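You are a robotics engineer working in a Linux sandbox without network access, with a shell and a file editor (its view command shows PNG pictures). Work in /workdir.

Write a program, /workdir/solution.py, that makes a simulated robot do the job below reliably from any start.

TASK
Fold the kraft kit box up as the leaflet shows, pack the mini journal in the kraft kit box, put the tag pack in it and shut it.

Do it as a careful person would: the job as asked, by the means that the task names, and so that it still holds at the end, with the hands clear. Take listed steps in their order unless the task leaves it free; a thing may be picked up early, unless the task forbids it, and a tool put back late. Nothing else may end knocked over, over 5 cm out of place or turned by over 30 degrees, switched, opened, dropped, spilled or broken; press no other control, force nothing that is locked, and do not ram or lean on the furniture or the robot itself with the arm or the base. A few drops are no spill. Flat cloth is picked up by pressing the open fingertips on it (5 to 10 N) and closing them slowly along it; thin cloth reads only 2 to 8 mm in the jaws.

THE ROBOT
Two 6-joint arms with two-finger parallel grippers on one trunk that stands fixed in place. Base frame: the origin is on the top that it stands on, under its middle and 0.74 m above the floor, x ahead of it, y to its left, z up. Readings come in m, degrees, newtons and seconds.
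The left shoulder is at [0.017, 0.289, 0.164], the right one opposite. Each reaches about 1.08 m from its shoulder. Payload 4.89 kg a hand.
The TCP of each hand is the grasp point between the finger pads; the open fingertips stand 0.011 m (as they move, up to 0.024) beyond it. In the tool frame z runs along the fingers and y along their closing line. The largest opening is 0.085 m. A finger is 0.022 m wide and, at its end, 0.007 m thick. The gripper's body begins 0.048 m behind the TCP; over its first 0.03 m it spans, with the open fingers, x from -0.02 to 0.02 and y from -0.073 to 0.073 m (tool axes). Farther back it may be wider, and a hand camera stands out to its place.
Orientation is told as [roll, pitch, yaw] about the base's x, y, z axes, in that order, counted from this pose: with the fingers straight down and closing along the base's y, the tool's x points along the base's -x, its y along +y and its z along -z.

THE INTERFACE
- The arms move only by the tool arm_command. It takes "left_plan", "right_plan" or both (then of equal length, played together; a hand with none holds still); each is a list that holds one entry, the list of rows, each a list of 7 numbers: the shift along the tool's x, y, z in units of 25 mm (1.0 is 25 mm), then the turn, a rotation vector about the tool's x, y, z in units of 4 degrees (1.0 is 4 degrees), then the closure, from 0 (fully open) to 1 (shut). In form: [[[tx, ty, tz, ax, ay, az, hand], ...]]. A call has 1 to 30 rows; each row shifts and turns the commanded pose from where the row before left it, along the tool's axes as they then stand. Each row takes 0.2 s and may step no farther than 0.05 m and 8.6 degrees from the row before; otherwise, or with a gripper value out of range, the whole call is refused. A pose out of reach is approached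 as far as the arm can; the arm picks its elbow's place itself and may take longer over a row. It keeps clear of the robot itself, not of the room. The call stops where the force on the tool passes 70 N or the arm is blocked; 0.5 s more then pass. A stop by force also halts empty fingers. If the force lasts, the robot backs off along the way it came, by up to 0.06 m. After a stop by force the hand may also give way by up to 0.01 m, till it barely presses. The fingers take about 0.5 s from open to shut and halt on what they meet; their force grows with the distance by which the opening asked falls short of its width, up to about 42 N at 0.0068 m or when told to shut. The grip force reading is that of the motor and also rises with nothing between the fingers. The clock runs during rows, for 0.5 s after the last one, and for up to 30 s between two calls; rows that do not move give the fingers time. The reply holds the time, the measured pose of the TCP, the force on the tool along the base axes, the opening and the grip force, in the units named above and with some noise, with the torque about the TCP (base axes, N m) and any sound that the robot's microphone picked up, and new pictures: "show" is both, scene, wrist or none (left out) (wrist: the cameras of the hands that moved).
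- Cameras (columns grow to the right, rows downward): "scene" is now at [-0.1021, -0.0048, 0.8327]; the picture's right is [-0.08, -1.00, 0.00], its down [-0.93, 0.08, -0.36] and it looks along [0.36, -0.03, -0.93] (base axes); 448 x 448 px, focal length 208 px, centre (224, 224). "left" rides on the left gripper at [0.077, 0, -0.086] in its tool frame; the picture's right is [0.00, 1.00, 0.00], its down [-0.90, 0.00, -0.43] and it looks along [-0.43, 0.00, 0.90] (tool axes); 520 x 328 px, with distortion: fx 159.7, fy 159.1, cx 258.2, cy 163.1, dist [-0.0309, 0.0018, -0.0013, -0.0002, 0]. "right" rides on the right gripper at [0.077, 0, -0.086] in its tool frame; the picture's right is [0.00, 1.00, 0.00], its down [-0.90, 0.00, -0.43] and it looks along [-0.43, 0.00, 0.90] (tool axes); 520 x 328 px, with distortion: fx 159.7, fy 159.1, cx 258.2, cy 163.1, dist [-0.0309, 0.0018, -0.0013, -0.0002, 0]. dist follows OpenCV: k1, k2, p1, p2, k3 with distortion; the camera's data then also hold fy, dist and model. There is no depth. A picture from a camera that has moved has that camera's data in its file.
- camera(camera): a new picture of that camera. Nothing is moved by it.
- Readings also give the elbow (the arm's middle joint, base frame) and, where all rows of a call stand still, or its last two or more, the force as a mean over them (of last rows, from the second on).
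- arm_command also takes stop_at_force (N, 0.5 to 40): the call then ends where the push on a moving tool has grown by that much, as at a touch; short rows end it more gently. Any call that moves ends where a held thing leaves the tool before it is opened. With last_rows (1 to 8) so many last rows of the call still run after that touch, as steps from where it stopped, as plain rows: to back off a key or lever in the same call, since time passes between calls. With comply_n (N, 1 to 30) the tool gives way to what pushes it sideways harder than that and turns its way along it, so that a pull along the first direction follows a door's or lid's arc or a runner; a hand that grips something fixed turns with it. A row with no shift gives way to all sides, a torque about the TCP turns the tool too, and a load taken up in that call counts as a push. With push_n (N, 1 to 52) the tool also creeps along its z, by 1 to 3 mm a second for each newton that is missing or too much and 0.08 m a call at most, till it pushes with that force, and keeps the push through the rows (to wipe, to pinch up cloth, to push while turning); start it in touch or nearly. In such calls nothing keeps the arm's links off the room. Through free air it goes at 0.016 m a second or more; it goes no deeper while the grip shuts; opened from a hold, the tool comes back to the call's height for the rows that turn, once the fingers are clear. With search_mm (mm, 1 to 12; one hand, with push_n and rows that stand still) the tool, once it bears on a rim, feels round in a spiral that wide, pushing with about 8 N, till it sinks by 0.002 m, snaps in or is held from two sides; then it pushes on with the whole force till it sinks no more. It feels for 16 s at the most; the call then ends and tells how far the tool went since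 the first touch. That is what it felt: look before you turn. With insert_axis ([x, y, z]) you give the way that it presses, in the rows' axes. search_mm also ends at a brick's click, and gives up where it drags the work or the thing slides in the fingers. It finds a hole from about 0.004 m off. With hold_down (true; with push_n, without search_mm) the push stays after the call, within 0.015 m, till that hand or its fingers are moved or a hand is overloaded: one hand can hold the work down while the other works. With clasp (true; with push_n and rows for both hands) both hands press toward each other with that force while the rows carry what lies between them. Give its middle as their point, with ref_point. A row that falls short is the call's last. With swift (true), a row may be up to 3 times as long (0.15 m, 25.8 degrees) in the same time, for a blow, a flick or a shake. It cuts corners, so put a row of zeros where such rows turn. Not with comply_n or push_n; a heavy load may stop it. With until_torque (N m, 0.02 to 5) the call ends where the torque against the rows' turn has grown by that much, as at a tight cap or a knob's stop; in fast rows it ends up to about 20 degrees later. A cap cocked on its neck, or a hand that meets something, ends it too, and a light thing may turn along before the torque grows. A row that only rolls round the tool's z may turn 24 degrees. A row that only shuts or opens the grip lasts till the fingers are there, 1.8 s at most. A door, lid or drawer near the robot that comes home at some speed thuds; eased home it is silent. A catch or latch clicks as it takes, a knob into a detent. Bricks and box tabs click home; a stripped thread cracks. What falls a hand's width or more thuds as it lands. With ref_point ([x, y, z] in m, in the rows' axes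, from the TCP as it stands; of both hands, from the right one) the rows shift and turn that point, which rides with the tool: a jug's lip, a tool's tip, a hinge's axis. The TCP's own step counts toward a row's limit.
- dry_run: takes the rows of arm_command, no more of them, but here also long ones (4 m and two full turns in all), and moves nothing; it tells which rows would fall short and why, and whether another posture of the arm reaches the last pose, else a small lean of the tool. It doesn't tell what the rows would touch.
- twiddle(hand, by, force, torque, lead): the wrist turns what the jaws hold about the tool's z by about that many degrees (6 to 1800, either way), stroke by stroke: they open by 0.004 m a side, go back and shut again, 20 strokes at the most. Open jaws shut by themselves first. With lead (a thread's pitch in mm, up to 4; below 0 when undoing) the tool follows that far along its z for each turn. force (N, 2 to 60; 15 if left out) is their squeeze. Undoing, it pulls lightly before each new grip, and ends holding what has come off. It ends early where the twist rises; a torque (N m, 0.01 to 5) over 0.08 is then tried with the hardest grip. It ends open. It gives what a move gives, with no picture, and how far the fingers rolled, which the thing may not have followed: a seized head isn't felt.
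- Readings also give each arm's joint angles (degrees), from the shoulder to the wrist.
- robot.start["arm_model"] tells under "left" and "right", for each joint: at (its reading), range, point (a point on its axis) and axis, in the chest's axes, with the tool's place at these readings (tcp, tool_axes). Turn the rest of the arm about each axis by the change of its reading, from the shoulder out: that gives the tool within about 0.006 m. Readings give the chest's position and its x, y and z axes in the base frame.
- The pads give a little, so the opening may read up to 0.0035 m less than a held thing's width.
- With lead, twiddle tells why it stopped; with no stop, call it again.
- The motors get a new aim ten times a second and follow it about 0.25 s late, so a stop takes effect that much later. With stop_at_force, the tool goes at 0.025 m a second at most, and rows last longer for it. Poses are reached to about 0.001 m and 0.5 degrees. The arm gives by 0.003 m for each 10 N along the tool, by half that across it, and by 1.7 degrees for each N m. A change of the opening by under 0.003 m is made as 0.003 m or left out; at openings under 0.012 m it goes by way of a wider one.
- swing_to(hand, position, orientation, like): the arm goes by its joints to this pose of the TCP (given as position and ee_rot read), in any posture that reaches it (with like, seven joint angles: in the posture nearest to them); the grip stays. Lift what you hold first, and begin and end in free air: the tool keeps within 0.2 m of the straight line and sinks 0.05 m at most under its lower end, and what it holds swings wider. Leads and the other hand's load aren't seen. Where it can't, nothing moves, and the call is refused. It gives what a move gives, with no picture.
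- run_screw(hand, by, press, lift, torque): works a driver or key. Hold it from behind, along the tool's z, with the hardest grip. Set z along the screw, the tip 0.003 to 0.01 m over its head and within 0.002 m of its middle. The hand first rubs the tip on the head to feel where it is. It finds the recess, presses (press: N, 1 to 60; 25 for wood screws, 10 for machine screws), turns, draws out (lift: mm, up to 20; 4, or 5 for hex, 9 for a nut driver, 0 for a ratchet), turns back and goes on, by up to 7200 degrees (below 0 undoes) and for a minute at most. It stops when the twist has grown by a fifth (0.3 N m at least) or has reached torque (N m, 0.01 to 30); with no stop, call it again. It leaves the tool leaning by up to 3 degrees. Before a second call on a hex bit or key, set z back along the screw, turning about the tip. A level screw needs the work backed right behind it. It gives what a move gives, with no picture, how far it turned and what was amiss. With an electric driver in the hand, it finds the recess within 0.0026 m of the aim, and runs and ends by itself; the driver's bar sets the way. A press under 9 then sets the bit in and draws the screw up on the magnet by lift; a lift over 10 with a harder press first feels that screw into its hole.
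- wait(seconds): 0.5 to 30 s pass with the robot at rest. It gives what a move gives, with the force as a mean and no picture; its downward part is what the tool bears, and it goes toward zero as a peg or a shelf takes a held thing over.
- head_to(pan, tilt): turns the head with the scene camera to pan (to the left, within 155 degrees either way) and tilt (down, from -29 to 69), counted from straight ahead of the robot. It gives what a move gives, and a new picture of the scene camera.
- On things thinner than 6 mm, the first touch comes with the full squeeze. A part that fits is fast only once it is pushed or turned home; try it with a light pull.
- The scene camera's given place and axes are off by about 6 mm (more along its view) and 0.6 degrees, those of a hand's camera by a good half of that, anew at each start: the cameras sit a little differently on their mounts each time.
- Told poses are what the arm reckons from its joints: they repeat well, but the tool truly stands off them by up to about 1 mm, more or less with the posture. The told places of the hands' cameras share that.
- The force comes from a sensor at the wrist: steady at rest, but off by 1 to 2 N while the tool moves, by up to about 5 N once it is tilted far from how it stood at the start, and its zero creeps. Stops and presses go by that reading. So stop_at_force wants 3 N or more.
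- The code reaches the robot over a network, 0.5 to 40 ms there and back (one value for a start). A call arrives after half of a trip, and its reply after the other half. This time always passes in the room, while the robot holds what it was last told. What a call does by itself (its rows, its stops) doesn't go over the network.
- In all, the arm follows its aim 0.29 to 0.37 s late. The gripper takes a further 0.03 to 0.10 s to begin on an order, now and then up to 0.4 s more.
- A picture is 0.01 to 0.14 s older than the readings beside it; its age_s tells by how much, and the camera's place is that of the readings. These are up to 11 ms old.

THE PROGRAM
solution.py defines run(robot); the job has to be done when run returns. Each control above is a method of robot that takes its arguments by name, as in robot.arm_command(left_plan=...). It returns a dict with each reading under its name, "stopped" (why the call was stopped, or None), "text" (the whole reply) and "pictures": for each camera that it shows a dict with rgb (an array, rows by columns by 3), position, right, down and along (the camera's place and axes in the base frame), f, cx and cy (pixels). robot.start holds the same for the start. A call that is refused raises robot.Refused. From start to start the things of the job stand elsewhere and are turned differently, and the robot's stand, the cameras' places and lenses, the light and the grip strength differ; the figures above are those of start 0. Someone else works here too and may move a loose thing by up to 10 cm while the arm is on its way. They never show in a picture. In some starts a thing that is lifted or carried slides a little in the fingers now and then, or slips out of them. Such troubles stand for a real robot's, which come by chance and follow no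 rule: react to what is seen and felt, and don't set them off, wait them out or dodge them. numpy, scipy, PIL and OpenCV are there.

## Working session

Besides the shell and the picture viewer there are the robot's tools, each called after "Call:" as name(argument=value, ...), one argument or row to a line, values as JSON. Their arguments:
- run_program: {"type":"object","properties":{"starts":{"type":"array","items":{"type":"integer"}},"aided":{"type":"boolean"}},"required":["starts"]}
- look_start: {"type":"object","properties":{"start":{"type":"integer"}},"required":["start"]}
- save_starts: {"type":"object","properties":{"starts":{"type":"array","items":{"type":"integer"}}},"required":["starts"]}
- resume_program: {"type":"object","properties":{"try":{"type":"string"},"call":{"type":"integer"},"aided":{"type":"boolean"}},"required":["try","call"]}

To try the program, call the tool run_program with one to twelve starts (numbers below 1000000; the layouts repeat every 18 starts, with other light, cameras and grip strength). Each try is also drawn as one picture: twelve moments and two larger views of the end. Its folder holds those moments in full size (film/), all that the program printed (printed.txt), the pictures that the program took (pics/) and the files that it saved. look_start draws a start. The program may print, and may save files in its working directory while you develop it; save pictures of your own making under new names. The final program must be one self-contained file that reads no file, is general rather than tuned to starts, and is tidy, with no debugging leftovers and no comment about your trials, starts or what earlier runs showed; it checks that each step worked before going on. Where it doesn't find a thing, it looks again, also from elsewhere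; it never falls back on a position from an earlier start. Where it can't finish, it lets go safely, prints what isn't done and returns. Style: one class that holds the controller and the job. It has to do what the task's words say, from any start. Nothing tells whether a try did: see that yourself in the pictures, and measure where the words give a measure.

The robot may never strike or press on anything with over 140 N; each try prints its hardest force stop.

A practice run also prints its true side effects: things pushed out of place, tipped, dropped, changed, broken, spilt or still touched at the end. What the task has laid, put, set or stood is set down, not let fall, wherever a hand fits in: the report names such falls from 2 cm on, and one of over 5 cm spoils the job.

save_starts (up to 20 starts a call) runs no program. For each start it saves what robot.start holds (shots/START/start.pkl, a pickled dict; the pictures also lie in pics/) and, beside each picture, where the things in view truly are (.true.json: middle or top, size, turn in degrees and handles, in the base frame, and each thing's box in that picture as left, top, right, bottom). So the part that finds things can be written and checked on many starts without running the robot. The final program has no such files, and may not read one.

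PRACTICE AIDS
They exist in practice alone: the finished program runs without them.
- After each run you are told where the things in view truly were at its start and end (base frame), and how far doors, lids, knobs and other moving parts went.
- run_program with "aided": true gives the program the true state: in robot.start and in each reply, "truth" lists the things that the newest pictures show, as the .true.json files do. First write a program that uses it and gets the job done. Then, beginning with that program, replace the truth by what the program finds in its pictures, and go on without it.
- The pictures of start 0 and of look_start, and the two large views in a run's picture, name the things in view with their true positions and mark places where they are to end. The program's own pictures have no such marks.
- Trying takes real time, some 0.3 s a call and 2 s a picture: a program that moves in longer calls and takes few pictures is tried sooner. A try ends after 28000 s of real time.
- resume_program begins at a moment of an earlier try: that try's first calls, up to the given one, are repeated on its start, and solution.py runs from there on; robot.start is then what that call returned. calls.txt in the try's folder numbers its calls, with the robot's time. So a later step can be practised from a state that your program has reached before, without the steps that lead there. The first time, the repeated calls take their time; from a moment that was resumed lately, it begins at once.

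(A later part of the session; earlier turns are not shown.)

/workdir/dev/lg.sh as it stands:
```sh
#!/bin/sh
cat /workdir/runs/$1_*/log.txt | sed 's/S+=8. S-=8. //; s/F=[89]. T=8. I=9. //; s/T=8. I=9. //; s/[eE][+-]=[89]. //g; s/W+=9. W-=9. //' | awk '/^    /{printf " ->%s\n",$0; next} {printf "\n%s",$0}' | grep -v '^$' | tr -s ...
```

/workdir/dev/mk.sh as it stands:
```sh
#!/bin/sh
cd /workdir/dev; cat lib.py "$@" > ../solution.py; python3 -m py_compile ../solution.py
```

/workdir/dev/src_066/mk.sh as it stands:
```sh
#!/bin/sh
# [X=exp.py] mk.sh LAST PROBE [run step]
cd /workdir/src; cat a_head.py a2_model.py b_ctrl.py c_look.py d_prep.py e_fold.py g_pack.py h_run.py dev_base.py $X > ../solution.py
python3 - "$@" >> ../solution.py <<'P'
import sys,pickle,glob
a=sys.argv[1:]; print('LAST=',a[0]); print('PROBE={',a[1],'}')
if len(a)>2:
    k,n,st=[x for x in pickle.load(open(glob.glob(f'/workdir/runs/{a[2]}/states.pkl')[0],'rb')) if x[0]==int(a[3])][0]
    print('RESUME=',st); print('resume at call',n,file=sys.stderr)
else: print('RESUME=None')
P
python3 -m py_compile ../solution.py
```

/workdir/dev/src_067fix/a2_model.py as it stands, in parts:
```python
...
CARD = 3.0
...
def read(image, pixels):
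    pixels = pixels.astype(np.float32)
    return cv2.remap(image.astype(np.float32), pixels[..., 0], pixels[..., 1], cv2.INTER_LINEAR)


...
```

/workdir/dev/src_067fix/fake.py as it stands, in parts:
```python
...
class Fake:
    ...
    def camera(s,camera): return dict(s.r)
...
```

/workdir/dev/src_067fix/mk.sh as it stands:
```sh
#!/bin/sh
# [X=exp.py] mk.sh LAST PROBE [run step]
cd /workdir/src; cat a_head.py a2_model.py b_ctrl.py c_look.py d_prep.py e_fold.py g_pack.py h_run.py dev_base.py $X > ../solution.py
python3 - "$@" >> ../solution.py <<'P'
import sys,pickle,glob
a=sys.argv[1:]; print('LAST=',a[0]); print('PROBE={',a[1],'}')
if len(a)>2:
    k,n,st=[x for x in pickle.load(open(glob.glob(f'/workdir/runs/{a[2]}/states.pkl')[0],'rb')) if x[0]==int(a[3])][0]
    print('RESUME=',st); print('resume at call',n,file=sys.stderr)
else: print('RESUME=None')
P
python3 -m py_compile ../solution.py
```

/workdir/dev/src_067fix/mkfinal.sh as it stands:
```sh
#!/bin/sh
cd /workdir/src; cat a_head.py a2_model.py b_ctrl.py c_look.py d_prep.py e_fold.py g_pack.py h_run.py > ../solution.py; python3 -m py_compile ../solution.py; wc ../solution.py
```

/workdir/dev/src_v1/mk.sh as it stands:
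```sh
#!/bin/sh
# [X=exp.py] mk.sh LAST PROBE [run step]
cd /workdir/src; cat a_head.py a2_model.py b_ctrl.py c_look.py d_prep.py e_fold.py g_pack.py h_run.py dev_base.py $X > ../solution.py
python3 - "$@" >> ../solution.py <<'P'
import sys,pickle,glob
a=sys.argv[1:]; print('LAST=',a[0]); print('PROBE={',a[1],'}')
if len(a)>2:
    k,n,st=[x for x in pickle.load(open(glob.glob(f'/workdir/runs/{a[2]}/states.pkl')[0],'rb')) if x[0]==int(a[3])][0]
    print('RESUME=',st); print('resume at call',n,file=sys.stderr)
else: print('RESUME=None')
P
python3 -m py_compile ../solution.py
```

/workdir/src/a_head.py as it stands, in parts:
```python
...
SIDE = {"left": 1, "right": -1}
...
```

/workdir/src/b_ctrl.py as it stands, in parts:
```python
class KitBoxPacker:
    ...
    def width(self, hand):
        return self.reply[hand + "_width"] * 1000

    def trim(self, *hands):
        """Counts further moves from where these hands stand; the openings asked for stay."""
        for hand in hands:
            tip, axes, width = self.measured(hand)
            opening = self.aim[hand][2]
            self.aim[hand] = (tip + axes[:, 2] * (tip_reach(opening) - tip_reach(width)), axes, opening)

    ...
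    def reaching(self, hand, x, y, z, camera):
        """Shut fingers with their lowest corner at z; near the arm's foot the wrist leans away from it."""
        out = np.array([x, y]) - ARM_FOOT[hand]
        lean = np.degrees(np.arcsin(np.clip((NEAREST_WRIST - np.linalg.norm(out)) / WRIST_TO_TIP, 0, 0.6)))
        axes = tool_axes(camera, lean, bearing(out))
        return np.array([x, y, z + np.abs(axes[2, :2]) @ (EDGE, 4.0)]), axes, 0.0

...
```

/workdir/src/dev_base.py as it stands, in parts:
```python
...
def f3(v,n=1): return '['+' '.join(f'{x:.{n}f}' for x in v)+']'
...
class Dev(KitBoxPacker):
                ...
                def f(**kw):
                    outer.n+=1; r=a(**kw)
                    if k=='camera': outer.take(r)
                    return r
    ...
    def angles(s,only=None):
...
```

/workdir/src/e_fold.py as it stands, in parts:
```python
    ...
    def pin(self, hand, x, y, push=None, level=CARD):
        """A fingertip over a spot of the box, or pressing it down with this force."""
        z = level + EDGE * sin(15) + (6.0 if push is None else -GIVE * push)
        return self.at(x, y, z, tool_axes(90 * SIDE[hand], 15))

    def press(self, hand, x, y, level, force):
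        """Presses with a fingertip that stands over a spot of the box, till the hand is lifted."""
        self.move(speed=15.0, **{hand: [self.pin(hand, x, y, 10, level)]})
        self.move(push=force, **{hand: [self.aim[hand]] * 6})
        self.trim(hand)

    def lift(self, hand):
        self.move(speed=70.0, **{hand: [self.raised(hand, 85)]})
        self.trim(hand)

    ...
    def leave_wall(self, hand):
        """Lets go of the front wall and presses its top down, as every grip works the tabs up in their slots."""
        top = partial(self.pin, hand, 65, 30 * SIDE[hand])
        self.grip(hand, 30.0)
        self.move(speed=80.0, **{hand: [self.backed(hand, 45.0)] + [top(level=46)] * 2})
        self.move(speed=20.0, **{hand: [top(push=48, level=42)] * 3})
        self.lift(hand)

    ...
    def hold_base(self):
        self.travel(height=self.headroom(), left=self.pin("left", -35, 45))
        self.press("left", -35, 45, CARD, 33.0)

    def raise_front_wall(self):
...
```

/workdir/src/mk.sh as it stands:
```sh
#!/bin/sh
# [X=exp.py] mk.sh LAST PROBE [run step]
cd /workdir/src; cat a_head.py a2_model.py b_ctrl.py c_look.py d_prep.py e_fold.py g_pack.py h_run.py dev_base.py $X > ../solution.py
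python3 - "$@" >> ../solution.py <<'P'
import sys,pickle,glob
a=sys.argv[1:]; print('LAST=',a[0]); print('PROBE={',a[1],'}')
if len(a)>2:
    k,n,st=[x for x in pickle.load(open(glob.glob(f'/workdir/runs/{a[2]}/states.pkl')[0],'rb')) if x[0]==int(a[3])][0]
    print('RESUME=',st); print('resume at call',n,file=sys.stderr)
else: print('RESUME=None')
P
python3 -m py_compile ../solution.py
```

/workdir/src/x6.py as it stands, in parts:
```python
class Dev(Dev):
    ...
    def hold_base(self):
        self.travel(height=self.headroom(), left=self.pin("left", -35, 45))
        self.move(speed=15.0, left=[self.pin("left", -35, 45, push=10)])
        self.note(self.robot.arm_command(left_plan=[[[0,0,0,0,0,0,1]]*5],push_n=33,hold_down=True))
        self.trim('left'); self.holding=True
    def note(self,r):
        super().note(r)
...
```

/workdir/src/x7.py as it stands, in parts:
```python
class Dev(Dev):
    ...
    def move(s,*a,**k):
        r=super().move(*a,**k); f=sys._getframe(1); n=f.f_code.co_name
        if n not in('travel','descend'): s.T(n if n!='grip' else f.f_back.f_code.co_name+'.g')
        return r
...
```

```bash
cd /workdir; grep "^leave_wall .* F" runs/085_start218/moves.txt | head -20
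```

```text
leave_wall 422s |L [70.3 33.1 40.3] e[5.3 3.1 9.8] F[7 11 23]
leave_wall 438s |L [70.7 32.7 39.4] e[5.7 2.7 8.9] F[7 8 20]
leave_wall 456s |R [67.0 -29.5 43.5] e[2.0 0.5 13.0] F[-3 -6 36]
leave_wall 473s |R [66.4 -29.7 43.2] e[1.4 0.3 12.8] F[-3 -6 37]
leave_wall 491s |L [70.0 34.1 40.4] e[5.0 4.1 9.9] F[6 11 21]
leave_wall 510s |R [65.2 -30.5 42.9] e[0.2 -0.5 12.5] F[-3 -5 37]
leave_wall 526s |L [65.4 30.0 54.6] F[-1 2 1]
leave_wall 528s |L [70.4 33.5 40.5] e[5.4 3.5 10.0] F[7 11 22]
leave_wall 544s |L [69.7 33.3 40.4] e[4.7 3.3 9.9] F[7 11 22]
```

```bash
cd /workdir/src; python3 - <<'P'
def sub(f,a,b):
    s=open(f).read(); assert s.count(a)==1,(f,a,s.count(a)); open(f,'w').write(s.replace(a,b))
s=open('e_fold.py').read(); a=s.index('    def press('); b=s.index('    def lift('); open('e_fold.py','w').write(s[:a]+s[b:])
sub('e_fold.py','''        self.press("left", -35, 45, CARD, 33.0)
''','''        self.move(speed=15.0, left=[self.pin("left", -35, 45, push=10)])
        self.move(push=33.0, left=[self.aim["left"]] * 5)
        self.trim("left")
''')
sub('e_fold.py','hand, 65, 30 * SIDE[hand])','hand, 64.5, 30 * SIDE[hand])')
sub('e_fold.py','top(push=48','top(push=46')
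P
sed -n 1,40p ../runs/080_start302/moves.txt | cut -c1-230
```

```text
## [0] call 0 find the things and make room for the folding
overviews.travel 6s |L [239.5 149.7 280.6] |R [240.5 -150.2 279.5]
##   mini journal [157 -164 30] err [2 -2 0]
##   tag pack [178 310 -23] err [-1 -1 -1]
##  find_box 0.76 [176 122 -21] err[-0.7 -0.2 0.4]
drag.travel 15s |R [83.1 -274.6 70.0]
drag 18s |R [83.8 -274.3 21.0]
drag 19s |R [84.0 -274.4 17.4] e[0.7 -0.0 2.5] F[-1 -3 9]
drag 26s |R [261.4 -325.2 17.2] e[0.2 0.3 2.4] F[-3 0 7]
drag 27s |R [261.1 -326.2 70.4]
find_item.travel 29s |R [270.3 -322.2 160.5]
##   mini journal [307 -269 -8] err [2 3 1]
drag.travel 36s |L [-65.5 176.5 72.1] e[-0.6 0.0 1.0]
drag 38s |L [-65.1 176.5 21.3]
drag 40s |L [-65.1 176.9 15.9]
drag 44s |L [48.2 235.5 14.0]
drag 46s |L [48.1 235.3 70.0]
find_item.travel 48s |L [74.8 192.6 160.5]
##   tag pack [162 394 -24] err [1 4 -0]
##  !! drag.travel 52s |L [-97.0 248.5 81.4] left hand out of reach, approached as far as the arm can: row 9 (row 9: the arm would meet the robot's body; short by 0.014 m and 3.0 degrees)
## FAIL RuntimeError('a hand could not reach its place')
let_go 53s |L [-96.9 248.5 81.4] |R [270.3 -322.2 160.4]
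let_go 55s |L [-69.1 251.5 122.8] |R [270.0 -322.0 210.2]
let_go 56s |L [-69.3 251.6 122.9] |R [270.1 -322.1 210.3]
overviews.travel 61s |L [49.9 48.5 279.8] |R [155.4 -231.1 279.2]
##   mini journal [310 -276 -11] err [5 -4 -2]
##   tag pack [161 388 -23] err [0 -2 1]
##  find_box 0.79 [176 122 -21] err[-0.8 -0.4 0.4]
drag.travel 69s |L [-108.5 243.6 71.4] F[2 1 1]
drag 72s |L [-108.7 243.5 22.6] F[1 1 0]
drag 73s |L [-108.3 243.8 19.2] e[0.1 0.3 2.5] F[-0 -1 8]
drag 79s |L [47.3 236.0 16.5] e[-1.0 0.4 2.0] F[-3 -0 7]
drag 80s |L [47.8 236.0 70.3]
find_item.travel 82s |L [74.9 192.8 160.7]
##   tag pack [305 330 -27] err [-0 3 -0]
nudge_blank.travel 87s |L [134.0 105.6 55.3] |R [134.4 -104.9 54.1]
nudge_blank.descend 90s |L [135.1 105.6 4.7] |R [135.7 -104.5 4.6]
nudge_blank 92s |L [135.9 93.0 1.6] F[0 5 1] |R [135.0 -93.6 1.4] e[0.0 -1.2 0.2] F[-0 -4 1]
nudge_blank 97s |L [222.0 -26.0 1.5] F[1 4 0] |R [174.8 -207.1 0.5] e[-1.2 -1.2 -0.7] F[-0 -3 0]
nudge_blank 99s |L [224.0 -18.4 29.8] |R [173.4 -214.3 29.8]
```

View /workdir/runs/080_start302/film.png

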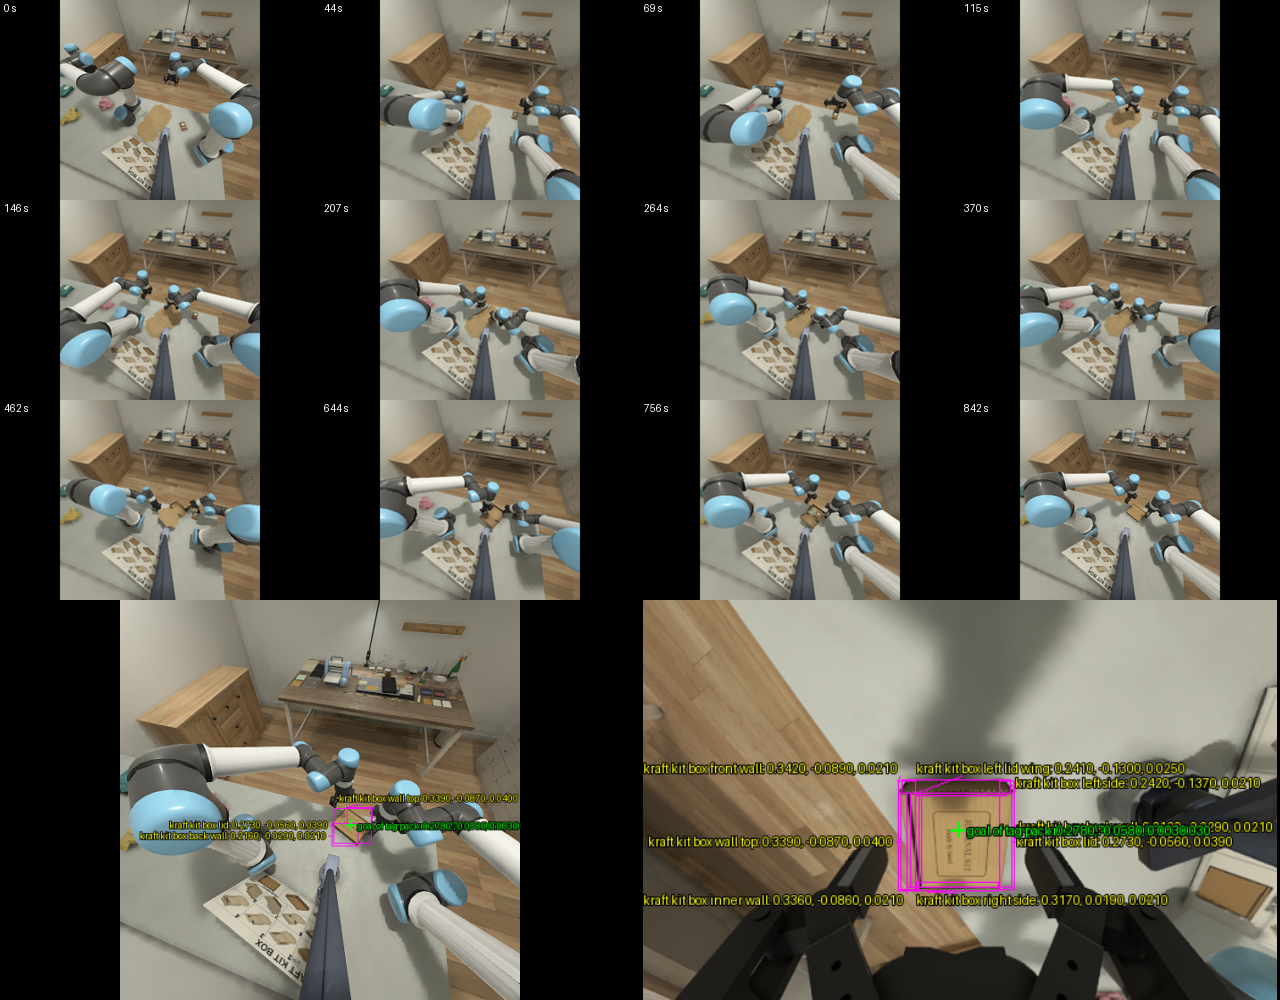

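```bash
cd /workdir/src; sed -i 's|/ WRIST_TO_TIP, 0, 0.6)))|/ WRIST_TO_TIP, 0, 0.7)))|' b_ctrl.py; grep -n "0, 0.7" b_ctrl.py; sh mk.sh 18 ""; python3 f1.py 18 0 14; cp -r /workdir/src /workdir/dev/src_086
```

```text
140:        lean = np.degrees(np.arcsin(np.clip((NEAREST_WRIST - np.linalg.norm(out)) / WRIST_TO_TIP, 0, 0.7)))
0
   nudge [210.  20. -35.]
   park.drag foot=3(r)
   shut mast=14(rw1)
  t=859
14
   nudge [210.  20. -35.]
   park.drag foot=5(l)
   shut mast=14(rw1)
  t=845
```

Call:
run_program(
  starts=[218,361,363,365,366,367],
  aided=true,
)

```text
start 218: the program ran to its end; ended at 811 s after 382 calls; force stops 0; side effects: none; picture: runs/086_start218/film.png
truly, at the start (base frame, m): kraft kit box middle [0.195, 0.011, 0.002], turned 102.0 degrees; mini journal middle [0.194, -0.279, 0.009], turned 28.0 degrees; kraft kit box inside top [0.194, 0.011, 0.003], turned 102.0 degrees; tag pack middle [0.209, 0.187, 0.008], turned -54.0 degrees; kraft kit box inner wall middle [0.326, 0.04, 0.002], turned to 0.0 degrees (shut 90.0, open 0.0); kraft kit box wall top middle [0.305, 0.035, 0.002], turned to -0.0 degrees (shut 90.0, open 0.0); kraft kit box right front ear middle [0.261, 0.134, 0.002], turned to 0.0 degrees (shut 90.0, open 0.0); kraft kit box front wall middle [0.282, 0.03, 0.002], turned to -0.0 degrees (shut 90.0, open 0.0); kraft kit box left front ear middle [0.306, -0.073, 0.002], turned to 0.0 degrees (shut 90.0, open 0.0); kraft kit box right side middle [0.173, 0.115, 0.002], turned to 0.0 degrees (shut 90.0, open 0.0)
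truly, at the end (base frame, m): kraft kit box inside top [0.279, -0.059, 0.003], turned 65.0 degrees; kraft kit box right lid wing middle [0.31, 0.015, 0.025], turned to 95.8 degrees (shut 90.0, open 0.0); kraft kit box left lid wing middle [0.242, -0.13, 0.025], turned to 98.0 degrees (shut 90.0, open 0.0); kraft kit box right side middle [0.317, 0.019, 0.021], turned to 89.6 degrees (shut 90.0, open 0.0); kraft kit box left side middle [0.243, -0.138, 0.021], turned to 89.5 degrees (shut 90.0, open 0.0); kraft kit box lid middle [0.274, -0.057, 0.04], turned to 94.0 degrees (shut 90.0, open 0.0); kraft kit box wall top middle [0.34, -0.088, 0.04], turned to 91.3 degrees (shut 90.0, open 0.0); kraft kit box inner wall middle [0.337, -0.086, 0.021], turned to 89.4 degrees (shut 90.0, open 0.0); kraft kit box back wall middle [0.217, -0.03, 0.021], turned to 86.8 degrees (shut 90.0, open 0.0); kraft kit box front wall middle [0.343, -0.089, 0.021], turned to 89.3 degrees (shut 90.0, open 0.0)
truly, parts that move: kraft kit box inner wall turns from 90 (shut) to 0 (open) degrees: 0 at the start, 0 to 129.2 on the way, 89.4 at the end; kraft kit box wall top turns from 90 (shut) to 0 (open) degrees: -0 at the start, -0.1 to 98.5 on the way, 91.3 at the end; kraft kit box right front ear turns from 90 (shut) to 0 (open) degrees: 0 at the start, -55.8 to 147.3 on the way, 89.5 at the end; kraft kit box front wall turns from 90 (shut) to 0 (open) degrees: -0 at the start, -0 to 90.7 on the way, 89.3 at the end; kraft kit box left front ear turns from 90 (shut) to 0 (open) degrees: 0 at the start, -50.2 to 146.7 on the way, 89.5 at the end; kraft kit box right side turns from 90 (shut) to 0 (open) degrees: 0 at the start, 0 to 153.5 on the way, 89.6 at the end; kraft kit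 box left side turns from 90 (shut) to 0 (open) degrees: 0 at the start, 0 to 151.9 on the way, 89.5 at the end; kraft kit box left back ear turns from 90 (shut) to 0 (open) degrees: 0 at the start, -50.2 to 148.8 on the way, 89.2 at the end

start 361: the program ran to its end; ended at 1042 s after 484 calls; force stops 0; side effects: none; picture: runs/086_start361/film.png
truly, at the start (base frame, m): kraft kit box middle [0.205, -0.09, 0.002], turned 79.0 degrees; mini journal middle [0.207, -0.297, 0.009], turned 15.0 degrees; kraft kit box inside top [0.203, -0.089, 0.003], turned 79.0 degrees; tag pack middle [0.263, 0.183, 0.008], turned 38.0 degrees; kraft kit box right front ear middle [0.313, -0.002, 0.002], turned to 0.0 degrees (shut 90.0, open 0.0); kraft kit box inner wall middle [0.337, -0.115, 0.002], turned to 0.0 degrees (shut 90.0, open 0.0); kraft kit box wall top middle [0.315, -0.11, 0.002], turned to -0.0 degrees (shut 90.0, open 0.0)
truly, at the end (base frame, m): kraft kit box inside top [0.274, -0.058, 0.003], turned 65.0 degrees; kraft kit box right lid wing middle [0.305, 0.016, 0.025], turned to 94.8 degrees (shut 90.0, open 0.0); kraft kit box left lid wing middle [0.237, -0.13, 0.025], turned to 95.3 degrees (shut 90.0, open 0.0); kraft kit box right side middle [0.312, 0.02, 0.021], turned to 89.7 degrees (shut 90.0, open 0.0); kraft kit box left side middle [0.239, -0.137, 0.021], turned to 89.7 degrees (shut 90.0, open 0.0); kraft kit box lid middle [0.269, -0.056, 0.04], turned to 94.0 degrees (shut 90.0, open 0.0); kraft kit box wall top middle [0.335, -0.087, 0.04], turned to 94.6 degrees (shut 90.0, open 0.0); kraft kit box inner wall middle [0.332, -0.085, 0.021], turned to 86.0 degrees (shut 90.0, open 0.0); kraft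 kit box back wall middle [0.212, -0.029, 0.021], turned to 86.8 degrees (shut 90.0, open 0.0); kraft kit box front wall middle [0.338, -0.088, 0.021], turned to 89.3 degrees (shut 90.0, open 0.0); kit box leaflet middle [-0.169, -0.09, 0.133], turned 91.0 degrees
truly, parts that move: kraft kit box right front ear turns from 90 (shut) to 0 (open) degrees: 0 at the start, -52.8 to 148.8 on the way, 89.5 at the end; kraft kit box inner wall turns from 90 (shut) to 0 (open) degrees: 0 at the start, -0.1 to 108 on the way, 86 at the end; kraft kit box wall top turns from 90 (shut) to 0 (open) degrees: -0 at the start, -0.1 to 98.5 on the way, 94.6 at the end; kraft kit box front wall turns from 90 (shut) to 0 (open) degrees: -0 at the start, -0 to 90.7 on the way, 89.3 at the end; kraft kit box left front ear turns from 90 (shut) to 0 (open) degrees: 0 at the start, -43.5 to 147.6 on the way, 89.5 at the end; kraft kit box left side turns from 90 (shut) to 0 (open) degrees: 0 at the start, 0 to 150.1 on the way, 89.7 at the end; kraft kit box right side turns from 90 (shut) to 0 (open) degrees: 0 at the start, 0 to 152.7 on the way, 89.7 at the end; kraft kit box left back ear turns from 90 (shut) to 0 (open) degrees: 0 at the start, -43.5 to 151.7 on the way, 89.2 at the end
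Trying to fold the back wall up: the back wall stays at 0 degrees.
Trying to fold the back wall up: the back wall stays at -0 degrees.
Trying to fold the back wall up: the back wall stays at 2 degrees.
Trying to pack the mini journal: stopped in row 6 (right hand): the held thing left the tool; the commanded pose is now the measured one.

start 363: the program ran to its end; ended at 847 s after 387 calls; force stops 0; side effects: none; picture: runs/086_start363/film.png
truly, at the start (base frame, m): kraft kit box middle [0.17, 0.016, 0.002], turned 104.0 degrees; mini journal middle [0.142, -0.239, 0.009], turned 120.0 degrees; kraft kit box inside top [0.168, 0.015, 0.003], turned 104.0 degrees; tag pack middle [0.228, 0.21, 0.008], turned -49.0 degrees; kraft kit box inner wall middle [0.3, 0.048, 0.002], turned to 0.0 degrees (shut 90.0, open 0.0); kraft kit box wall top middle [0.278, 0.043, 0.002], turned to -0.0 degrees (shut 90.0, open 0.0); kraft kit box right front ear middle [0.231, 0.14, 0.002], turned to 0.0 degrees (shut 90.0, open 0.0); kraft kit box front wall middle [0.256, 0.037, 0.002], turned to -0.0 degrees (shut 90.0, open 0.0); kraft kit box left front ear middle [0.282, -0.065, 0.002], turned to 0.0 degrees (shut 90.0, open 0.0)
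truly, at the end (base frame, m): kraft kit box inside top [0.277, -0.058, 0.003], turned 65.0 degrees; kraft kit box right lid wing middle [0.308, 0.018, 0.024], turned to 92.5 degrees (shut 90.0, open 0.0); kraft kit box left lid wing middle [0.24, -0.129, 0.024], turned to 96.2 degrees (shut 90.0, open 0.0); kraft kit box right side middle [0.315, 0.02, 0.021], turned to 89.7 degrees (shut 90.0, open 0.0); kraft kit box left side middle [0.242, -0.137, 0.021], turned to 89.7 degrees (shut 90.0, open 0.0); kraft kit box lid middle [0.272, -0.055, 0.039], turned to 94.5 degrees (shut 90.0, open 0.0); kraft kit box wall top middle [0.338, -0.086, 0.04], turned to 94.7 degrees (shut 90.0, open 0.0); kraft kit box inner wall middle [0.335, -0.085, 0.021], turned to 85.5 degrees (shut 90.0, open 0.0); kraft kit box back wall middle [0.215, -0.029, 0.021], turned to 86.9 degrees (shut 90.0, open 0.0); kraft kit box front wall middle [0.341, -0.088, 0.021], turned to 89.3 degrees (shut 90.0, open 0.0)
truly, parts that move: kraft kit box inner wall turns from 90 (shut) to 0 (open) degrees: 0 at the start, 0 to 108.9 on the way, 85.5 at the end; kraft kit box wall top turns from 90 (shut) to 0 (open) degrees: -0 at the start, -0 to 98.5 on the way, 94.7 at the end; kraft kit box right front ear turns from 90 (shut) to 0 (open) degrees: 0 at the start, -50.9 to 146.1 on the way, 89.5 at the end; kraft kit box front wall turns from 90 (shut) to 0 (open) degrees: -0 at the start, -0 to 90.7 on the way, 89.3 at the end; kraft kit box left front ear turns from 90 (shut) to 0 (open) degrees: 0 at the start, -50.4 to 148.2 on the way, 89.5 at the end; kraft kit box left side turns from 90 (shut) to 0 (open) degrees: 0 at the start, 0 to 152 on the way, 89.7 at the end; kraft kit box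 right side turns from 90 (shut) to 0 (open) degrees: 0 at the start, 0 to 152.1 on the way, 89.7 at the end; kraft kit box left back ear turns from 90 (shut) to 0 (open) degrees: 0 at the start, -50.4 to 149.3 on the way, 89.3 at the end

start 365: the program ran to its end; ended at 841 s after 391 calls; force stops 0; side effects: none; picture: runs/086_start365/film.png
truly, at the start (base frame, m): kraft kit box middle [0.182, -0.083, 0.002], turned 81.0 degrees; mini journal middle [0.188, -0.261, 0.009], turned -142.0 degrees; kraft kit box inside top [0.18, -0.083, 0.003], turned 81.0 degrees; tag pack middle [0.16, 0.242, 0.008], turned -107.0 degrees; kraft kit box right front ear middle [0.288, 0.007, 0.002], turned to 0.0 degrees (shut 90.0, open 0.0); kraft kit box inner wall middle [0.314, -0.105, 0.002], turned to 0.0 degrees (shut 90.0, open 0.0); kraft kit box wall top middle [0.292, -0.101, 0.002], turned to -0.0 degrees (shut 90.0, open 0.0); kraft kit box front wall middle [0.27, -0.097, 0.002], turned to -0.0 degrees (shut 90.0, open 0.0); kraft kit box right side middle [0.199, 0.022, 0.002], turned to 0.0 degrees (shut 90.0, open 0.0)
truly, at the end (base frame, m): kraft kit box inside top [0.276, -0.057, 0.003], turned 65.0 degrees; kraft kit box right lid wing middle [0.307, 0.018, 0.025], turned to 95.0 degrees (shut 90.0, open 0.0); kraft kit box left lid wing middle [0.24, -0.129, 0.025], turned to 97.8 degrees (shut 90.0, open 0.0); kraft kit box right side middle [0.314, 0.021, 0.021], turned to 89.7 degrees (shut 90.0, open 0.0); kraft kit box left side middle [0.241, -0.136, 0.021], turned to 89.7 degrees (shut 90.0, open 0.0); kraft kit box lid middle [0.271, -0.055, 0.04], turned to 94.0 degrees (shut 90.0, open 0.0); kraft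 kit box wall top middle [0.337, -0.085, 0.04], turned to 94.9 degrees (shut 90.0, open 0.0); kraft kit box inner wall middle [0.334, -0.084, 0.021], turned to 85.7 degrees (shut 90.0, open 0.0); kraft kit box back wall middle [0.214, -0.029, 0.021], turned to 86.8 degrees (shut 90.0, open 0.0); kraft kit box front wall middle [0.34, -0.087, 0.021], turned to 89.3 degrees (shut 90.0, open 0.0)
truly, parts that move: kraft kit box right front ear turns from 90 (shut) to 0 (open) degrees: 0 at the start, -50.2 to 145.9 on the way, 89.5 at the end; kraft kit box inner wall turns from 90 (shut) to 0 (open) degrees: 0 at the start, 0 to 105.2 on the way, 85.7 at the end; kraft kit box wall top turns from 90 (shut) to 0 (open) degrees: -0 at the start, -0 to 98.5 on the way, 94.9 at the end; kraft kit box front wall turns from 90 (shut) to 0 (open) degrees: -0 at the start, -0 to 90.7 on the way, 89.3 at the end; kraft kit box right side turns from 90 (shut) to 0 (open) degrees: 0 at the start, 0 to 151.9 on the way, 89.7 at the end; kraft kit box left front ear turns from 90 (shut) to 0 (open) degrees: 0 at the start, -48.7 to 145.2 on the way, 89.5 at the end; kraft kit box left side turns from 90 (shut) to 0 (open) degrees: 0 at the start, 0 to 151.5 on the way, 89.7 at the end; kraft kit box left back ear turns from 90 (shut) to 0 (open) degrees: 0 at the start, -48.7 to 150.3 on the way, 89.2 at the end

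start 366: the program ran to its end; ended at 813 s after 391 calls; force stops 0; side effects: none; picture: runs/086_start366/film.png
truly, at the start (base frame, m): kraft kit box middle [0.154, 0.056, 0.002], turned 87.0 degrees; mini journal middle [0.196, -0.229, 0.009], turned -4.0 degrees; kraft kit box inside top [0.153, 0.056, 0.003], turned 87.0 degrees; tag pack middle [0.223, 0.228, 0.008], turned 120.0 degrees; kraft kit box left front ear middle [0.239, -0.054, 0.002], turned to 0.0 degrees (shut 90.0, open 0.0); kraft kit box inner wall middle [0.288, 0.05, 0.002], turned to 0.0 degrees (shut 90.0, open 0.0); kraft kit box wall top middle [0.266, 0.051, 0.002], turned to -0.0 degrees (shut 90.0, open 0.0)
truly, at the end (base frame, m): kraft kit box inside top [0.278, -0.056, 0.003], turned 65.0 degrees; kraft kit box left lid wing middle [0.241, -0.127, 0.025], turned to 96.1 degrees (shut 90.0, open 0.0); kraft kit box right lid wing middle [0.31, 0.018, 0.025], turned to 94.4 degrees (shut 90.0, open 0.0); kraft kit box left side middle [0.243, -0.135, 0.021], turned to 89.1 degrees (shut 90.0, open 0.0); kraft kit box right side middle [0.317, 0.022, 0.021], turned to 89.1 degrees (shut 90.0, open 0.0); kraft kit box lid middle [0.273, -0.054, 0.039], turned to 94.1 degrees (shut 90.0, open 0.0); kraft kit box wall top middle [0.339, -0.085, 0.041], turned to 89.8 degrees (shut 90.0, open 0.0); kraft kit box inner wall middle [0.336, -0.084, 0.021], turned to 90.9 degrees (shut 90.0, open 0.0); kraft kit box back wall middle [0.216, -0.027, 0.021], turned to 86.8 degrees (shut 90.0, open 0.0); kraft kit box front wall middle [0.342, -0.087, 0.021], turned to 89.3 degrees (shut 90.0, open 0.0)
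truly, parts that move: kraft kit box left front ear turns from 90 (shut) to 0 (open) degrees: 0 at the start, -46.6 to 148.5 on the way, 89.5 at the end; kraft kit box inner wall turns from 90 (shut) to 0 (open) degrees: 0 at the start, 0 to 115 on the way, 90.9 at the end; kraft kit box wall top turns from 90 (shut) to 0 (open) degrees: -0 at the start, -0 to 98.6 on the way, 89.8 at the end; kraft kit box right front ear turns from 90 (shut) to 0 (open) degrees: 0 at the start, -49.4 to 146.5 on the way, 89.5 at the end; kraft kit box right side turns from 90 (shut) to 0 (open) degrees: 0 at the start, 0 to 151.7 on the way, 89.1 at the end; kraft kit box front wall turns from 90 (shut) to 0 (open) degrees: -0 at the start, -0 to 90.7 on the way, 89.3 at the end; kraft kit box left side turns from 90 (shut) to 0 (open) degrees: 0 at the start, 0 to 150.9 on the way, 89.1 at the end; kraft kit box right back ear turns from 90 (shut) to 0 (open) degrees: 0 at the start, -49.4 to 151.4 on the way, 89.2 at the end

start 367: the program ran to its end; ended at 831 s after 383 calls; force stops 0; side effects: none; picture: runs/086_start367/film.png
truly, at the start (base frame, m): kraft kit box middle [0.22, 0.011, 0.002], turned 118.0 degrees; mini journal middle [0.211, -0.243, 0.009], turned 47.0 degrees; kraft kit box inside top [0.218, 0.01, 0.003], turned 118.0 degrees; tag pack middle [0.138, 0.236, 0.008], turned 101.0 degrees; kraft kit box inner wall middle [0.338, 0.073, 0.002], turned to 0.0 degrees (shut 90.0, open 0.0); kraft kit box wall top middle [0.319, 0.063, 0.002], turned to -0.0 degrees (shut 90.0, open 0.0); kraft kit box front wall middle [0.298, 0.052, 0.002], turned to -0.0 degrees (shut 90.0, open 0.0); kraft kit box right front ear middle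 [0.25, 0.147, 0.002], turned to 0.0 degrees (shut 90.0, open 0.0); kraft kit box left front ear middle [0.349, -0.041, 0.002], turned to 0.0 degrees (shut 90.0, open 0.0); kraft kit box right side middle [0.17, 0.105, 0.002], turned to 0.0 degrees (shut 90.0, open 0.0)
truly, at the end (base frame, m): kraft kit box inside top [0.277, -0.058, 0.003], turned 65.0 degrees; kraft kit box right lid wing middle [0.309, 0.016, 0.025], turned to 94.5 degrees (shut 90.0, open 0.0); kraft kit box left lid wing middle [0.24, -0.13, 0.025], turned to 95.7 degrees (shut 90.0, open 0.0); kraft kit box right side middle [0.315, 0.019, 0.021], turned to 89.7 degrees (shut 90.0, open 0.0); kraft kit box left side middle [0.242, -0.138, 0.021], turned to 89.7 degrees (shut 90.0, open 0.0); kraft kit box lid middle [0.272, -0.056, 0.04], turned to 93.8 degrees (shut 90.0, open 0.0); kraft kit box wall top middle [0.339, -0.087, 0.04], turned to 95.0 degrees (shut 90.0, open 0.0); kraft kit box inner wall middle [0.336, -0.086, 0.021], turned to 85.6 degrees (shut 90.0, open 0.0); kraft kit box back wall middle [0.215, -0.029, 0.021], turned to 86.8 degrees (shut 90.0, open 0.0); kraft kit box front wall middle [0.342, -0.089, 0.021], turned to 89.3 degrees (shut 90.0, open 0.0)
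truly, parts that move: kraft kit box inner wall turns from 90 (shut) to 0 (open) degrees: 0 at the start, 0 to 107.6 on the way, 85.6 at the end; kraft kit box wall top turns from 90 (shut) to 0 (open) degrees: -0 at the start, -0.2 to 98.5 on the way, 95 at the end; kraft kit box front wall turns from 90 (shut) to 0 (open) degrees: -0 at the start, -0 to 90.7 on the way, 89.3 at the end; kraft kit box right front ear turns from 90 (shut) to 0 (open) degrees: 0 at the start, -46 to 146.4 on the way, 89.5 at the end; kraft kit box left front ear turns from 90 (shut) to 0 (open) degrees: 0 at the start, -50.8 to 147.2 on the way, 89.5 at the end; kraft kit box right side turns from 90 (shut) to 0 (open) degrees: 0 at the start, 0 to 150.8 on the way, 89.7 at the end; kraft kit box left back ear turns from 90 (shut) to 0 (open) degrees: 0 at the start, -50.7 to 150.2 on the way, 89.2 at the end; kraft kit box left side turns from 90 (shut) to 0 (open) degrees: 0 at the start, 0 to 152 on the way, 89.7 at the end
```

```bash
cd /workdir; cat > lg2.sh <<'P'
#!/bin/sh
/workdir/lg.sh $1 | sed 's/inbox@[124][0-9] [^t]*true\[[^]]*\]//g; s/LEFT row [0-9]* ([a-z]* hand): *t* *\([a-z_]*\):[0-9]* \[[^]]*\]/L/g; s/\[\([1-58-9]\)\] \([SEe][-+]*[0-9]* \)*//g; s/inbox@3 \[[^]]*\] //g; s/  */ /g' | grep -v "^ *$" | grep -v "stops so far: [0-9]*, the hardest at [0-9]* N$"
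P
chmod +x lg2.sh; ./lg2.sh 086
```

```text
== 086_start218
 [0] min[193 -281 -63] tag[210 187 36] fb 0.85 [195 13 12] err[-0.0 1.6 0.2] min[303 -275 -83] tag[305 272 62] fb 0.70 [209 22 -34] err[-1.6 0.9 0.4] cal[-0.1 -0.2 0.2] [6] L F52 T57 I14 [7] L click2 F89 T87 I92 T91 I88 e-86 [10] [11] W-99 [12] T88 I91 W+96 [13] T92 I87 [14] min[304 -274 -83] 
 !! carry_in 670s |R [-3.2 -32.5 8.2] e[-0.0 -0.0 1.2] w57.1 stopped in row 7 (right hand): the force on the tool changed by as much as was asked; the commanded pose now lies on the row's line, as far along as the tool got
 B45 P56 0.70 true[-3 -32 12 0] [15] tag[304 273 62] 0.83 true[-5 38 11 1] [16] 0.70 true[-3 -35 12 0] 0.83 true[-4 38 11 1] [17] mv[4 -0 -0] I89 B87 L94 P85 [18]
 DONE S+90 S-90 E+90 E-90 F89 T91 I89 e+89 e-89 B87 L94 W+96 W-98 P83
== 086_start361
 [0] min[203 -301 -75] tag[260 182 -52] fb 0.73 [201 -90 -11] err[-4.4 -0.6 0.4] min[311 -335 -98] tag[308 278 -34] fb 0.71 [209 19 -35] err[-4.0 -1.6 0.2] cal[-0.3 -0.1 0.2] [6] L L F52 T57 I15 [7] click2 F89 T91 I88 [10]
 FAIL RuntimeError('the back wall stays at 0 degrees')
 FAIL RuntimeError('the back wall stays at -0 degrees')
 B4
 FAIL RuntimeError('the back wall stays at 2 degrees')
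 T94 I85 [11] W-96 [12] W+95 [13] [14] min[308 -332 -98] min[305 -275 -87] L
 !! carry_in 858s |R [101.4 -147.5 50.7] w51.2 stopped in row 6 (right hand): the held thing left the tool; the commanded pose is now the measured one
 FAIL RuntimeError('stopped in row 6 (right hand): the held thing left the tool; the commanded pose is now the measured one')
 B43 P56 min[305 -266 -85] 0.70 true[-5 -33 12 -0] [15] tag[307 275 -33] 0.82 true[-4 38 11 -0] [16] 0.70 true[-5 -34 12 -0] 0.83 true[-4 38 11 -0] [17] L B87 L94 P85 [18]
 DONE S+90 S-90 E+90 E-90 F89 T95 I86 e+89 e-89 B87 L94 W+95 W-95 P84
== 086_start363
 [0] min[138 -237 30] tag[222 208 42]err[-6 -2 1] fb 0.64 [165 16 14] err[-4.7 1.6 -0.3] min[307 -283 -6] tag[308 277 61] fb 0.42 [207 17 -34] err[-4.6 -2.4 0.3] cal[-0.3 0.2 -0.1] 0.61 S-88 E--24 e--24 0.60 S+88 E+-24 e+-24 [6] L F52 T57 I15 [7] click2 mv[2 4 -4] F89 T92 I88 [10] [11] W-97 [12] W+93 [13] T95 I84 [14] min[307 -279 -6] B44 P56 0.69 true[-5 -33 12 0] [15] tag[307 273 61] 
 !! carry_in 748s |L [0.1 38.1 8.6] w50.0 stopped in row 7 (left hand): the force on the tool changed by as much as was asked; the commanded pose now lies on the row's line, as far along as the tool got
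 0.81 true[1 38 11 0] [16] 0.68 true[-5 -33 12 0] 0.79 true[1 38 11 0] [17] L L94 P85 [18]
 DONE S+90 S-90 E+90 E-90 F89 T95 I86 e+89 e-89 B44 L94 W+92 W-96 P83
== 086_start365
 [0] min[186 -262 -53] tag[156 241 -17] fb 0.73 [177 -85 -9] err[-4.9 -2.6 -0.2] min[309 -325 -82] tag[310 281 13] fb 0.58 [210 17 -35] err[-2.9 -3.6 0.0] cal[0.0 -0.1 0.0] [6] L L F52 T57 I15 [7] L click2 mv[3 1 -5] F89 T95 I84 [10] [11] W-99 [12] W+96 [13] [14] min[308 -325 -82] min[305 -274 -73] B44 P56 0.71 true[-4 -33 12 -0] [15] tag[308 278 13] 0.75 true[-3 38 11 1] [16] 0.71 true[-4 -35 12 -0] 0.81 true[-3 38 11 1] [17] B87 L94 P85 [18]
 DONE S+90 S-90 E+90 E-90 F89 T95 I86 e+89 e-89 B87 L94 W+95 W-98 P83
== 086_start366
 [0] min[191 -229 -94]err[-5 0 -0] tag[221 224 30] fb 0.84 [150 55 -3] err[-4.2 -1.5 -0.5] min[311 -281 63]err[2 -5 -0] tag[199 315 27] tag[298 277 38] fb 0.74 [209 17 -35] err[-3.6 -3.9 -0.3] cal[-0.8 -0.7 -0.2] [6] L F52 T57 I14 [7] L L click2 F89 T86 I93 0.61 T89 I90 e-88 [10] [11] W-97 [12] T86 I93 W+95 [13] T89 I90 [14] min[309 -277 63] B44 P56 0.69 true[-5 -33 12 0] [15] tag[299 275 38] 
 !! carry_in 717s |L [-0.8 38.2 7.0] w50.1 stopped in row 7 (left hand): the force on the tool changed by as much as was asked; the commanded pose now lies on the row's line, as far along as the tool got
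 0.82 true[-1 39 11 0] [16] 0.70 true[-5 -33 12 -1] 0.83 true[-1 39 11 0] [17] mv[4 1 -0] T86 I93 B87 L94 P86 [18] T90
 DONE S+89 S-89 E+90 E-90 F89 T90 I91 e+89 e-89 B87 L94 W+94 W-96 P83
== 086_start367
 [0] min[206 -239 -44]err[-5 4 -1] tag[143 236 10]err[5 0 -1] fb 0.51 [219 13 27] err[-0.2 2.1 -0.8] min[296 -277 -65] tag[301 267 45]err[0 -5 0] fb 0.40 [206 20 -34] err[-1.6 1.4 0.2] cal[-0.3 0.0 -0.2] [6] L F52 T57 I15 [7] L click2 mv[2 3 -4] F89 T93 I86 [10] [11] W-96 [12] W+95 [13] [14] min[298 -272 -65] B44 P56 0.72 true[-6 -33 12 -0] [15] tag[300 272 45] 0.81 true[-5 38 11 -0] [16] 0.73 true[-6 -35 12 -0] 0.81 true[-5 38 11 -0] [17] B87 L94 P86 [18]
 DONE S+90 S-90 E+90 E-90 F89 T95 I86 e+89 e-89 B87 L94 W+94 W-96 P84
```

```bash
cd /workdir; awk '/^## \[10\]/,/^## \[11\]/' runs/086_start361/moves.txt | grep "raise_back\|take_wall.grip\|##" | cut -c1-120; echo; grep -h "^raise_back_wall" runs/086_start36[35]/moves.txt | cut -c1-100
```

```text
## [10] call 209 fold the back wall up
take_wall.grip 445s |R [66.2 -53.5 21.5] e[0.7 1.5 -0.5] F[-2 -1 0] w9.7
raise_back_wall.travel 448s |L [-167.3 139.9 55.5]
raise_back_wall.descend 450s |L [-167.2 140.1 34.7]
raise_back_wall 453s |R [75.8 -54.0 22.1] e[0.9 1.0 -0.1] F[-3 -0 0] w10.5
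raise_back_wall 454s |L [-167.6 100.1 34.2]
raise_back_wall 457s |R [66.8 -54.2 22.7] e[1.3 0.8 0.7] F[-1 -2 3] w11.5
raise_back_wall 460s |L [-67.2 98.8 80.8] e[0.2 -1.2 -0.8]
raise_back_wall 470s |L [-166.4 150.0 34.7] F[1 -1 1]
##  look 0.85 B0 moved [0 1 -0] err[-0.4 -0.3 -0.2] 
## FAIL RuntimeError('the back wall stays at 0 degrees')
take_wall.grip 494s |R [66.0 -55.7 22.4] F[-3 -0 1] w9.7
raise_back_wall.travel 497s |L [-166.9 140.5 55.2] F[1 -1 1]
raise_back_wall.descend 499s |L [-167.6 140.2 34.3] F[1 -1 1]
raise_back_wall 502s |R [74.9 -55.7 22.8] F[-4 -0 1] w10.1
raise_back_wall 503s |L [-168.1 100.4 34.5]
raise_back_wall 506s |R [65.9 -55.8 23.3] e[0.4 -0.8 1.3] F[-1 -0 4] w11.1
raise_back_wall 510s |L [-67.8 100.4 81.4]
raise_back_wall 519s |L [-167.5 150.1 35.2]
##  look 0.88 B-0 moved [0 0 0] err[-1.2 -0.5 -0.1] 
## FAIL RuntimeError('the back wall stays at -0 degrees')
take_wall.grip 543s |R [65.5 -55.3 21.4] F[-2 -1 1] w9.7
raise_back_wall.travel 546s |L [-167.3 140.5 55.2]
raise_back_wall.descend 548s |L [-166.8 140.1 35.1]
raise_back_wall 551s |R [75.5 -55.5 21.9] F[-3 0 0] w9.7
raise_back_wall 552s |L [-167.2 99.7 35.0]
raise_back_wall 555s |R [66.1 -55.9 22.2] F[-0 -1 3] w11.1
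raise_back_wall 558s |L [-67.2 100.1 81.4]
raise_back_wall 568s |L [-167.3 149.9 35.4]
##  look 0.85 B2 moved [0 1 0] err[-1.3 0.1 -0.0] B4
## FAIL RuntimeError('the back wall stays at 2 degrees')
take_wall.grip 592s |R [65.9 -54.7 21.9] F[-3 0 1] w9.7
raise_back_wall.travel 594s |L [-167.6 140.5 54.8]
raise_back_wall.descend 596s |L [-167.1 139.4 35.6]
raise_back_wall 599s |R [75.9 -55.2 22.0] F[-4 -0 1] w9.7
raise_back_wall 600s |L [-168.0 99.6 35.2]
raise_back_wall 604s |R [66.3 -55.4 22.2] F[-1 -0 3] w10.7
raise_back_wall 607s |L [-67.9 100.1 81.9]
raise_back_wall 616s |L [-167.0 149.7 35.7]
##  look 0.83 B44 moved [-0 -0 0] err[-1.2 -0.1 0.3] T94 I85
## [11] call 294 fold the lid's right wing in

raise_back_wall.travel 444s |L [-167.9 140.5 55.7] F[-1 0 -2]
raise_back_wall.descend 446s |L [-166.5 140.2 34.4] F[-1 0 -2]
raise_back_wall 449s |R [76.3 -55.7 21.9] e[1.4 -0.7 -0.3] w9.7
raise_back_wall 451s |L [-166.5 100.2 34.5] F[-2 1 -1]
raise_back_wall 454s |R [66.2 -55.5 22.3] F[1 -1 2] w10.4
raise_back_wall 457s |L [-67.1 100.3 81.5] F[-5 3 -2]
raise_back_wall 467s |L [-166.2 150.5 35.1] F[-2 -0 -2]
raise_back_wall.travel 428s |L [-167.6 140.1 55.4] F[1 1 2]
raise_back_wall.descend 429s |L [-167.1 140.5 34.6] F[2 0 2]
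raise_back_wall 432s |R [75.0 -54.4 22.0] F[1 -0 2] w9.5
raise_back_wall 434s |L [-167.0 99.8 34.6] F[2 1 2]
raise_back_wall 437s |R [65.3 -54.7 22.3] w10.5
raise_back_wall 440s |L [-66.7 100.9 81.3] e[0.7 0.9 -0.3] F[-1 2 1]
raise_back_wall 450s |L [-167.2 150.3 35.1] F[2 1 2]
```

```bash
cd /workdir/src; cat > x7.py <<'P'
class Dev(Dev):
    def T(s,tag):
        for c in ('scene','right','left'):
            s.robot.camera(camera=c)
        g=lambda n:s.tr['kraft kit box'+n]
        print(tag,s.angles('BLW'),'z base',g('')['centre'][2],'tilt',g('').get('tilt'),'lid',g(' lid')['centre'][2],'wing',g(' right lid wing')['centre'][2],f"w{s.width('right'):.1f}",f3(s.reply['right_wrist_force'],0))
    def move(s,*a,**k):
        r=super().move(*a,**k); f=sys._getframe(1); n=f.f_code.co_name
        if n=='raise_back_wall': s.T(n)
        return r
ONCE=True
P
X=x7.py sh mk.sh 10 "" 086_start361 10
```

```text
resume at call 209
```

Call:
resume_program(
  try="086_start361",
  call=209,
  aided=true,
)

```text
start 361: the program ran to its end; ended at 482 s after 34 calls; force stops 0; side effects: none; picture: runs/087_start361/film.png
truly, at the start (base frame, m): kraft kit box middle [0.205, -0.09, 0.002], turned 79.0 degrees; mini journal middle [0.207, -0.297, 0.009], turned 15.0 degrees; kraft kit box inside top [0.203, -0.089, 0.003], turned 79.0 degrees; tag pack middle [0.263, 0.183, 0.008], turned 38.0 degrees; kraft kit box right front ear middle [0.313, -0.002, 0.002], turned to 0.0 degrees (shut 90.0, open 0.0); kraft kit box inner wall middle [0.337, -0.115, 0.002], turned to 0.0 degrees (shut 90.0, open 0.0); kraft kit box wall top middle [0.315, -0.11, 0.002], turned to -0.0 degrees (shut 90.0, open 0.0)
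truly, at the end (base frame, m): kraft kit box middle [0.311, -0.069, 0.002], turned 58.0 degrees; mini journal middle [0.309, -0.332, 0.009], turned -8.0 degrees; kraft kit box inside top [0.309, -0.069, 0.003], turned 58.0 degrees; tag pack middle [0.308, 0.275, 0.008], turned 57.0 degrees; kraft kit box right side middle [0.357, 0.004, 0.021], turned to 89.2 degrees (shut 90.0, open 0.0); kraft kit box left side middle [0.265, -0.143, 0.021], turned to 89.2 degrees (shut 90.0, open 0.0); kraft kit box right back ear middle [0.288, 0.021, 0.021], turned to 86.6 degrees (shut 90.0, open 0.0); kraft kit box left back ear middle [0.22, -0.089, 0.021], turned to 87.9 degrees (shut 90.0, open 0.0); kraft kit box wall top middle [0.367, -0.105, 0.04], turned to 92.4 degrees (shut 90.0, open 0.0); kraft kit box inner wall middle [0.363, -0.103, 0.021], turned to 86.6 degrees (shut 90.0, open 0.0); kraft kit box front wall middle [0.369, -0.106, 0.021], turned to 89.2 degrees (shut 90.0, open 0.0); kraft kit box back wall middle [0.236, -0.022, 0.002], turned to -0.2 degrees (shut 90.0, open 0.0); kraft kit box right lid wing middle [0.214, 0.105, 0.002], turned to 1.2 degrees (shut 90.0, open 0.0); kraft kit box left lid wing middle [0.111, -0.058, 0.002], turned to 1.4 degrees (shut 90.0, open 0.0); kraft kit box lid middle [0.165, 0.022, 0.002], turned to 0.1 degrees (shut 90.0, open 0.0); kraft kit box lid flap middle [0.098, 0.064, 0.002], turned to 0.0 degrees (shut 90.0, open 0.0)
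truly, parts that move: kraft kit box right front ear turns from 90 (shut) to 0 (open) degrees: 0 at the start, -52.8 to 148.8 on the way, 89.5 at the end; kraft kit box inner wall turns from 90 (shut) to 0 (open) degrees: 0 at the start, -0.1 to 108 on the way, 86.6 at the end; kraft kit box wall top turns from 90 (shut) to 0 (open) degrees: -0 at the start, -0.1 to 98.5 on the way, 92.4 at the end; kraft kit box front wall turns from 90 (shut) to 0 (open) degrees: -0 at the start, -0 to 90.7 on the way, 89.2 at the end; kraft kit box left front ear turns from 90 (shut) to 0 (open) degrees: 0 at the start, -43.5 to 147.6 on the way, 90 at the end; kraft kit box left side turns from 90 (shut) to 0 (open) degrees: 0 at the start, 0 to 150.1 on the way, 89.2 at the end; kraft kit box right side turns from 90 (shut) to 0 (open) degrees: 0 at the start, 0 to 152.7 on the way, 89.2 at the end; kraft kit box left back ear turns from 90 (shut) to 0 (open) degrees: 0 at the start, -43.5 to 151.7 on the way, 87.9 at the end
raise_back_wall B-0 L0 W+0 W-0 z base 0.026 tilt 21 lid 0.087 wing 0.088 w10.5 [-3 1 0]
raise_back_wall B-0 L0 W+0 W-0 z base 0.026 tilt 21 lid 0.087 wing 0.088 w10.5 [-3 2 -0]
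raise_back_wall B8 L5 W+2 W-0 z base 0.015 tilt 8 lid 0.055 wing 0.062 w11.5 [-1 -1 4]
raise_back_wall B-0 L0 W+1 W-2 z base 0.005 tilt 1 lid 0.004 wing 0.006 w9.7 [-2 1 -0]
raise_back_wall B-0 L0 W+1 W-2 z base 0.005 tilt 1 lid 0.004 wing 0.006 w9.7 [-2 1 -0]
```

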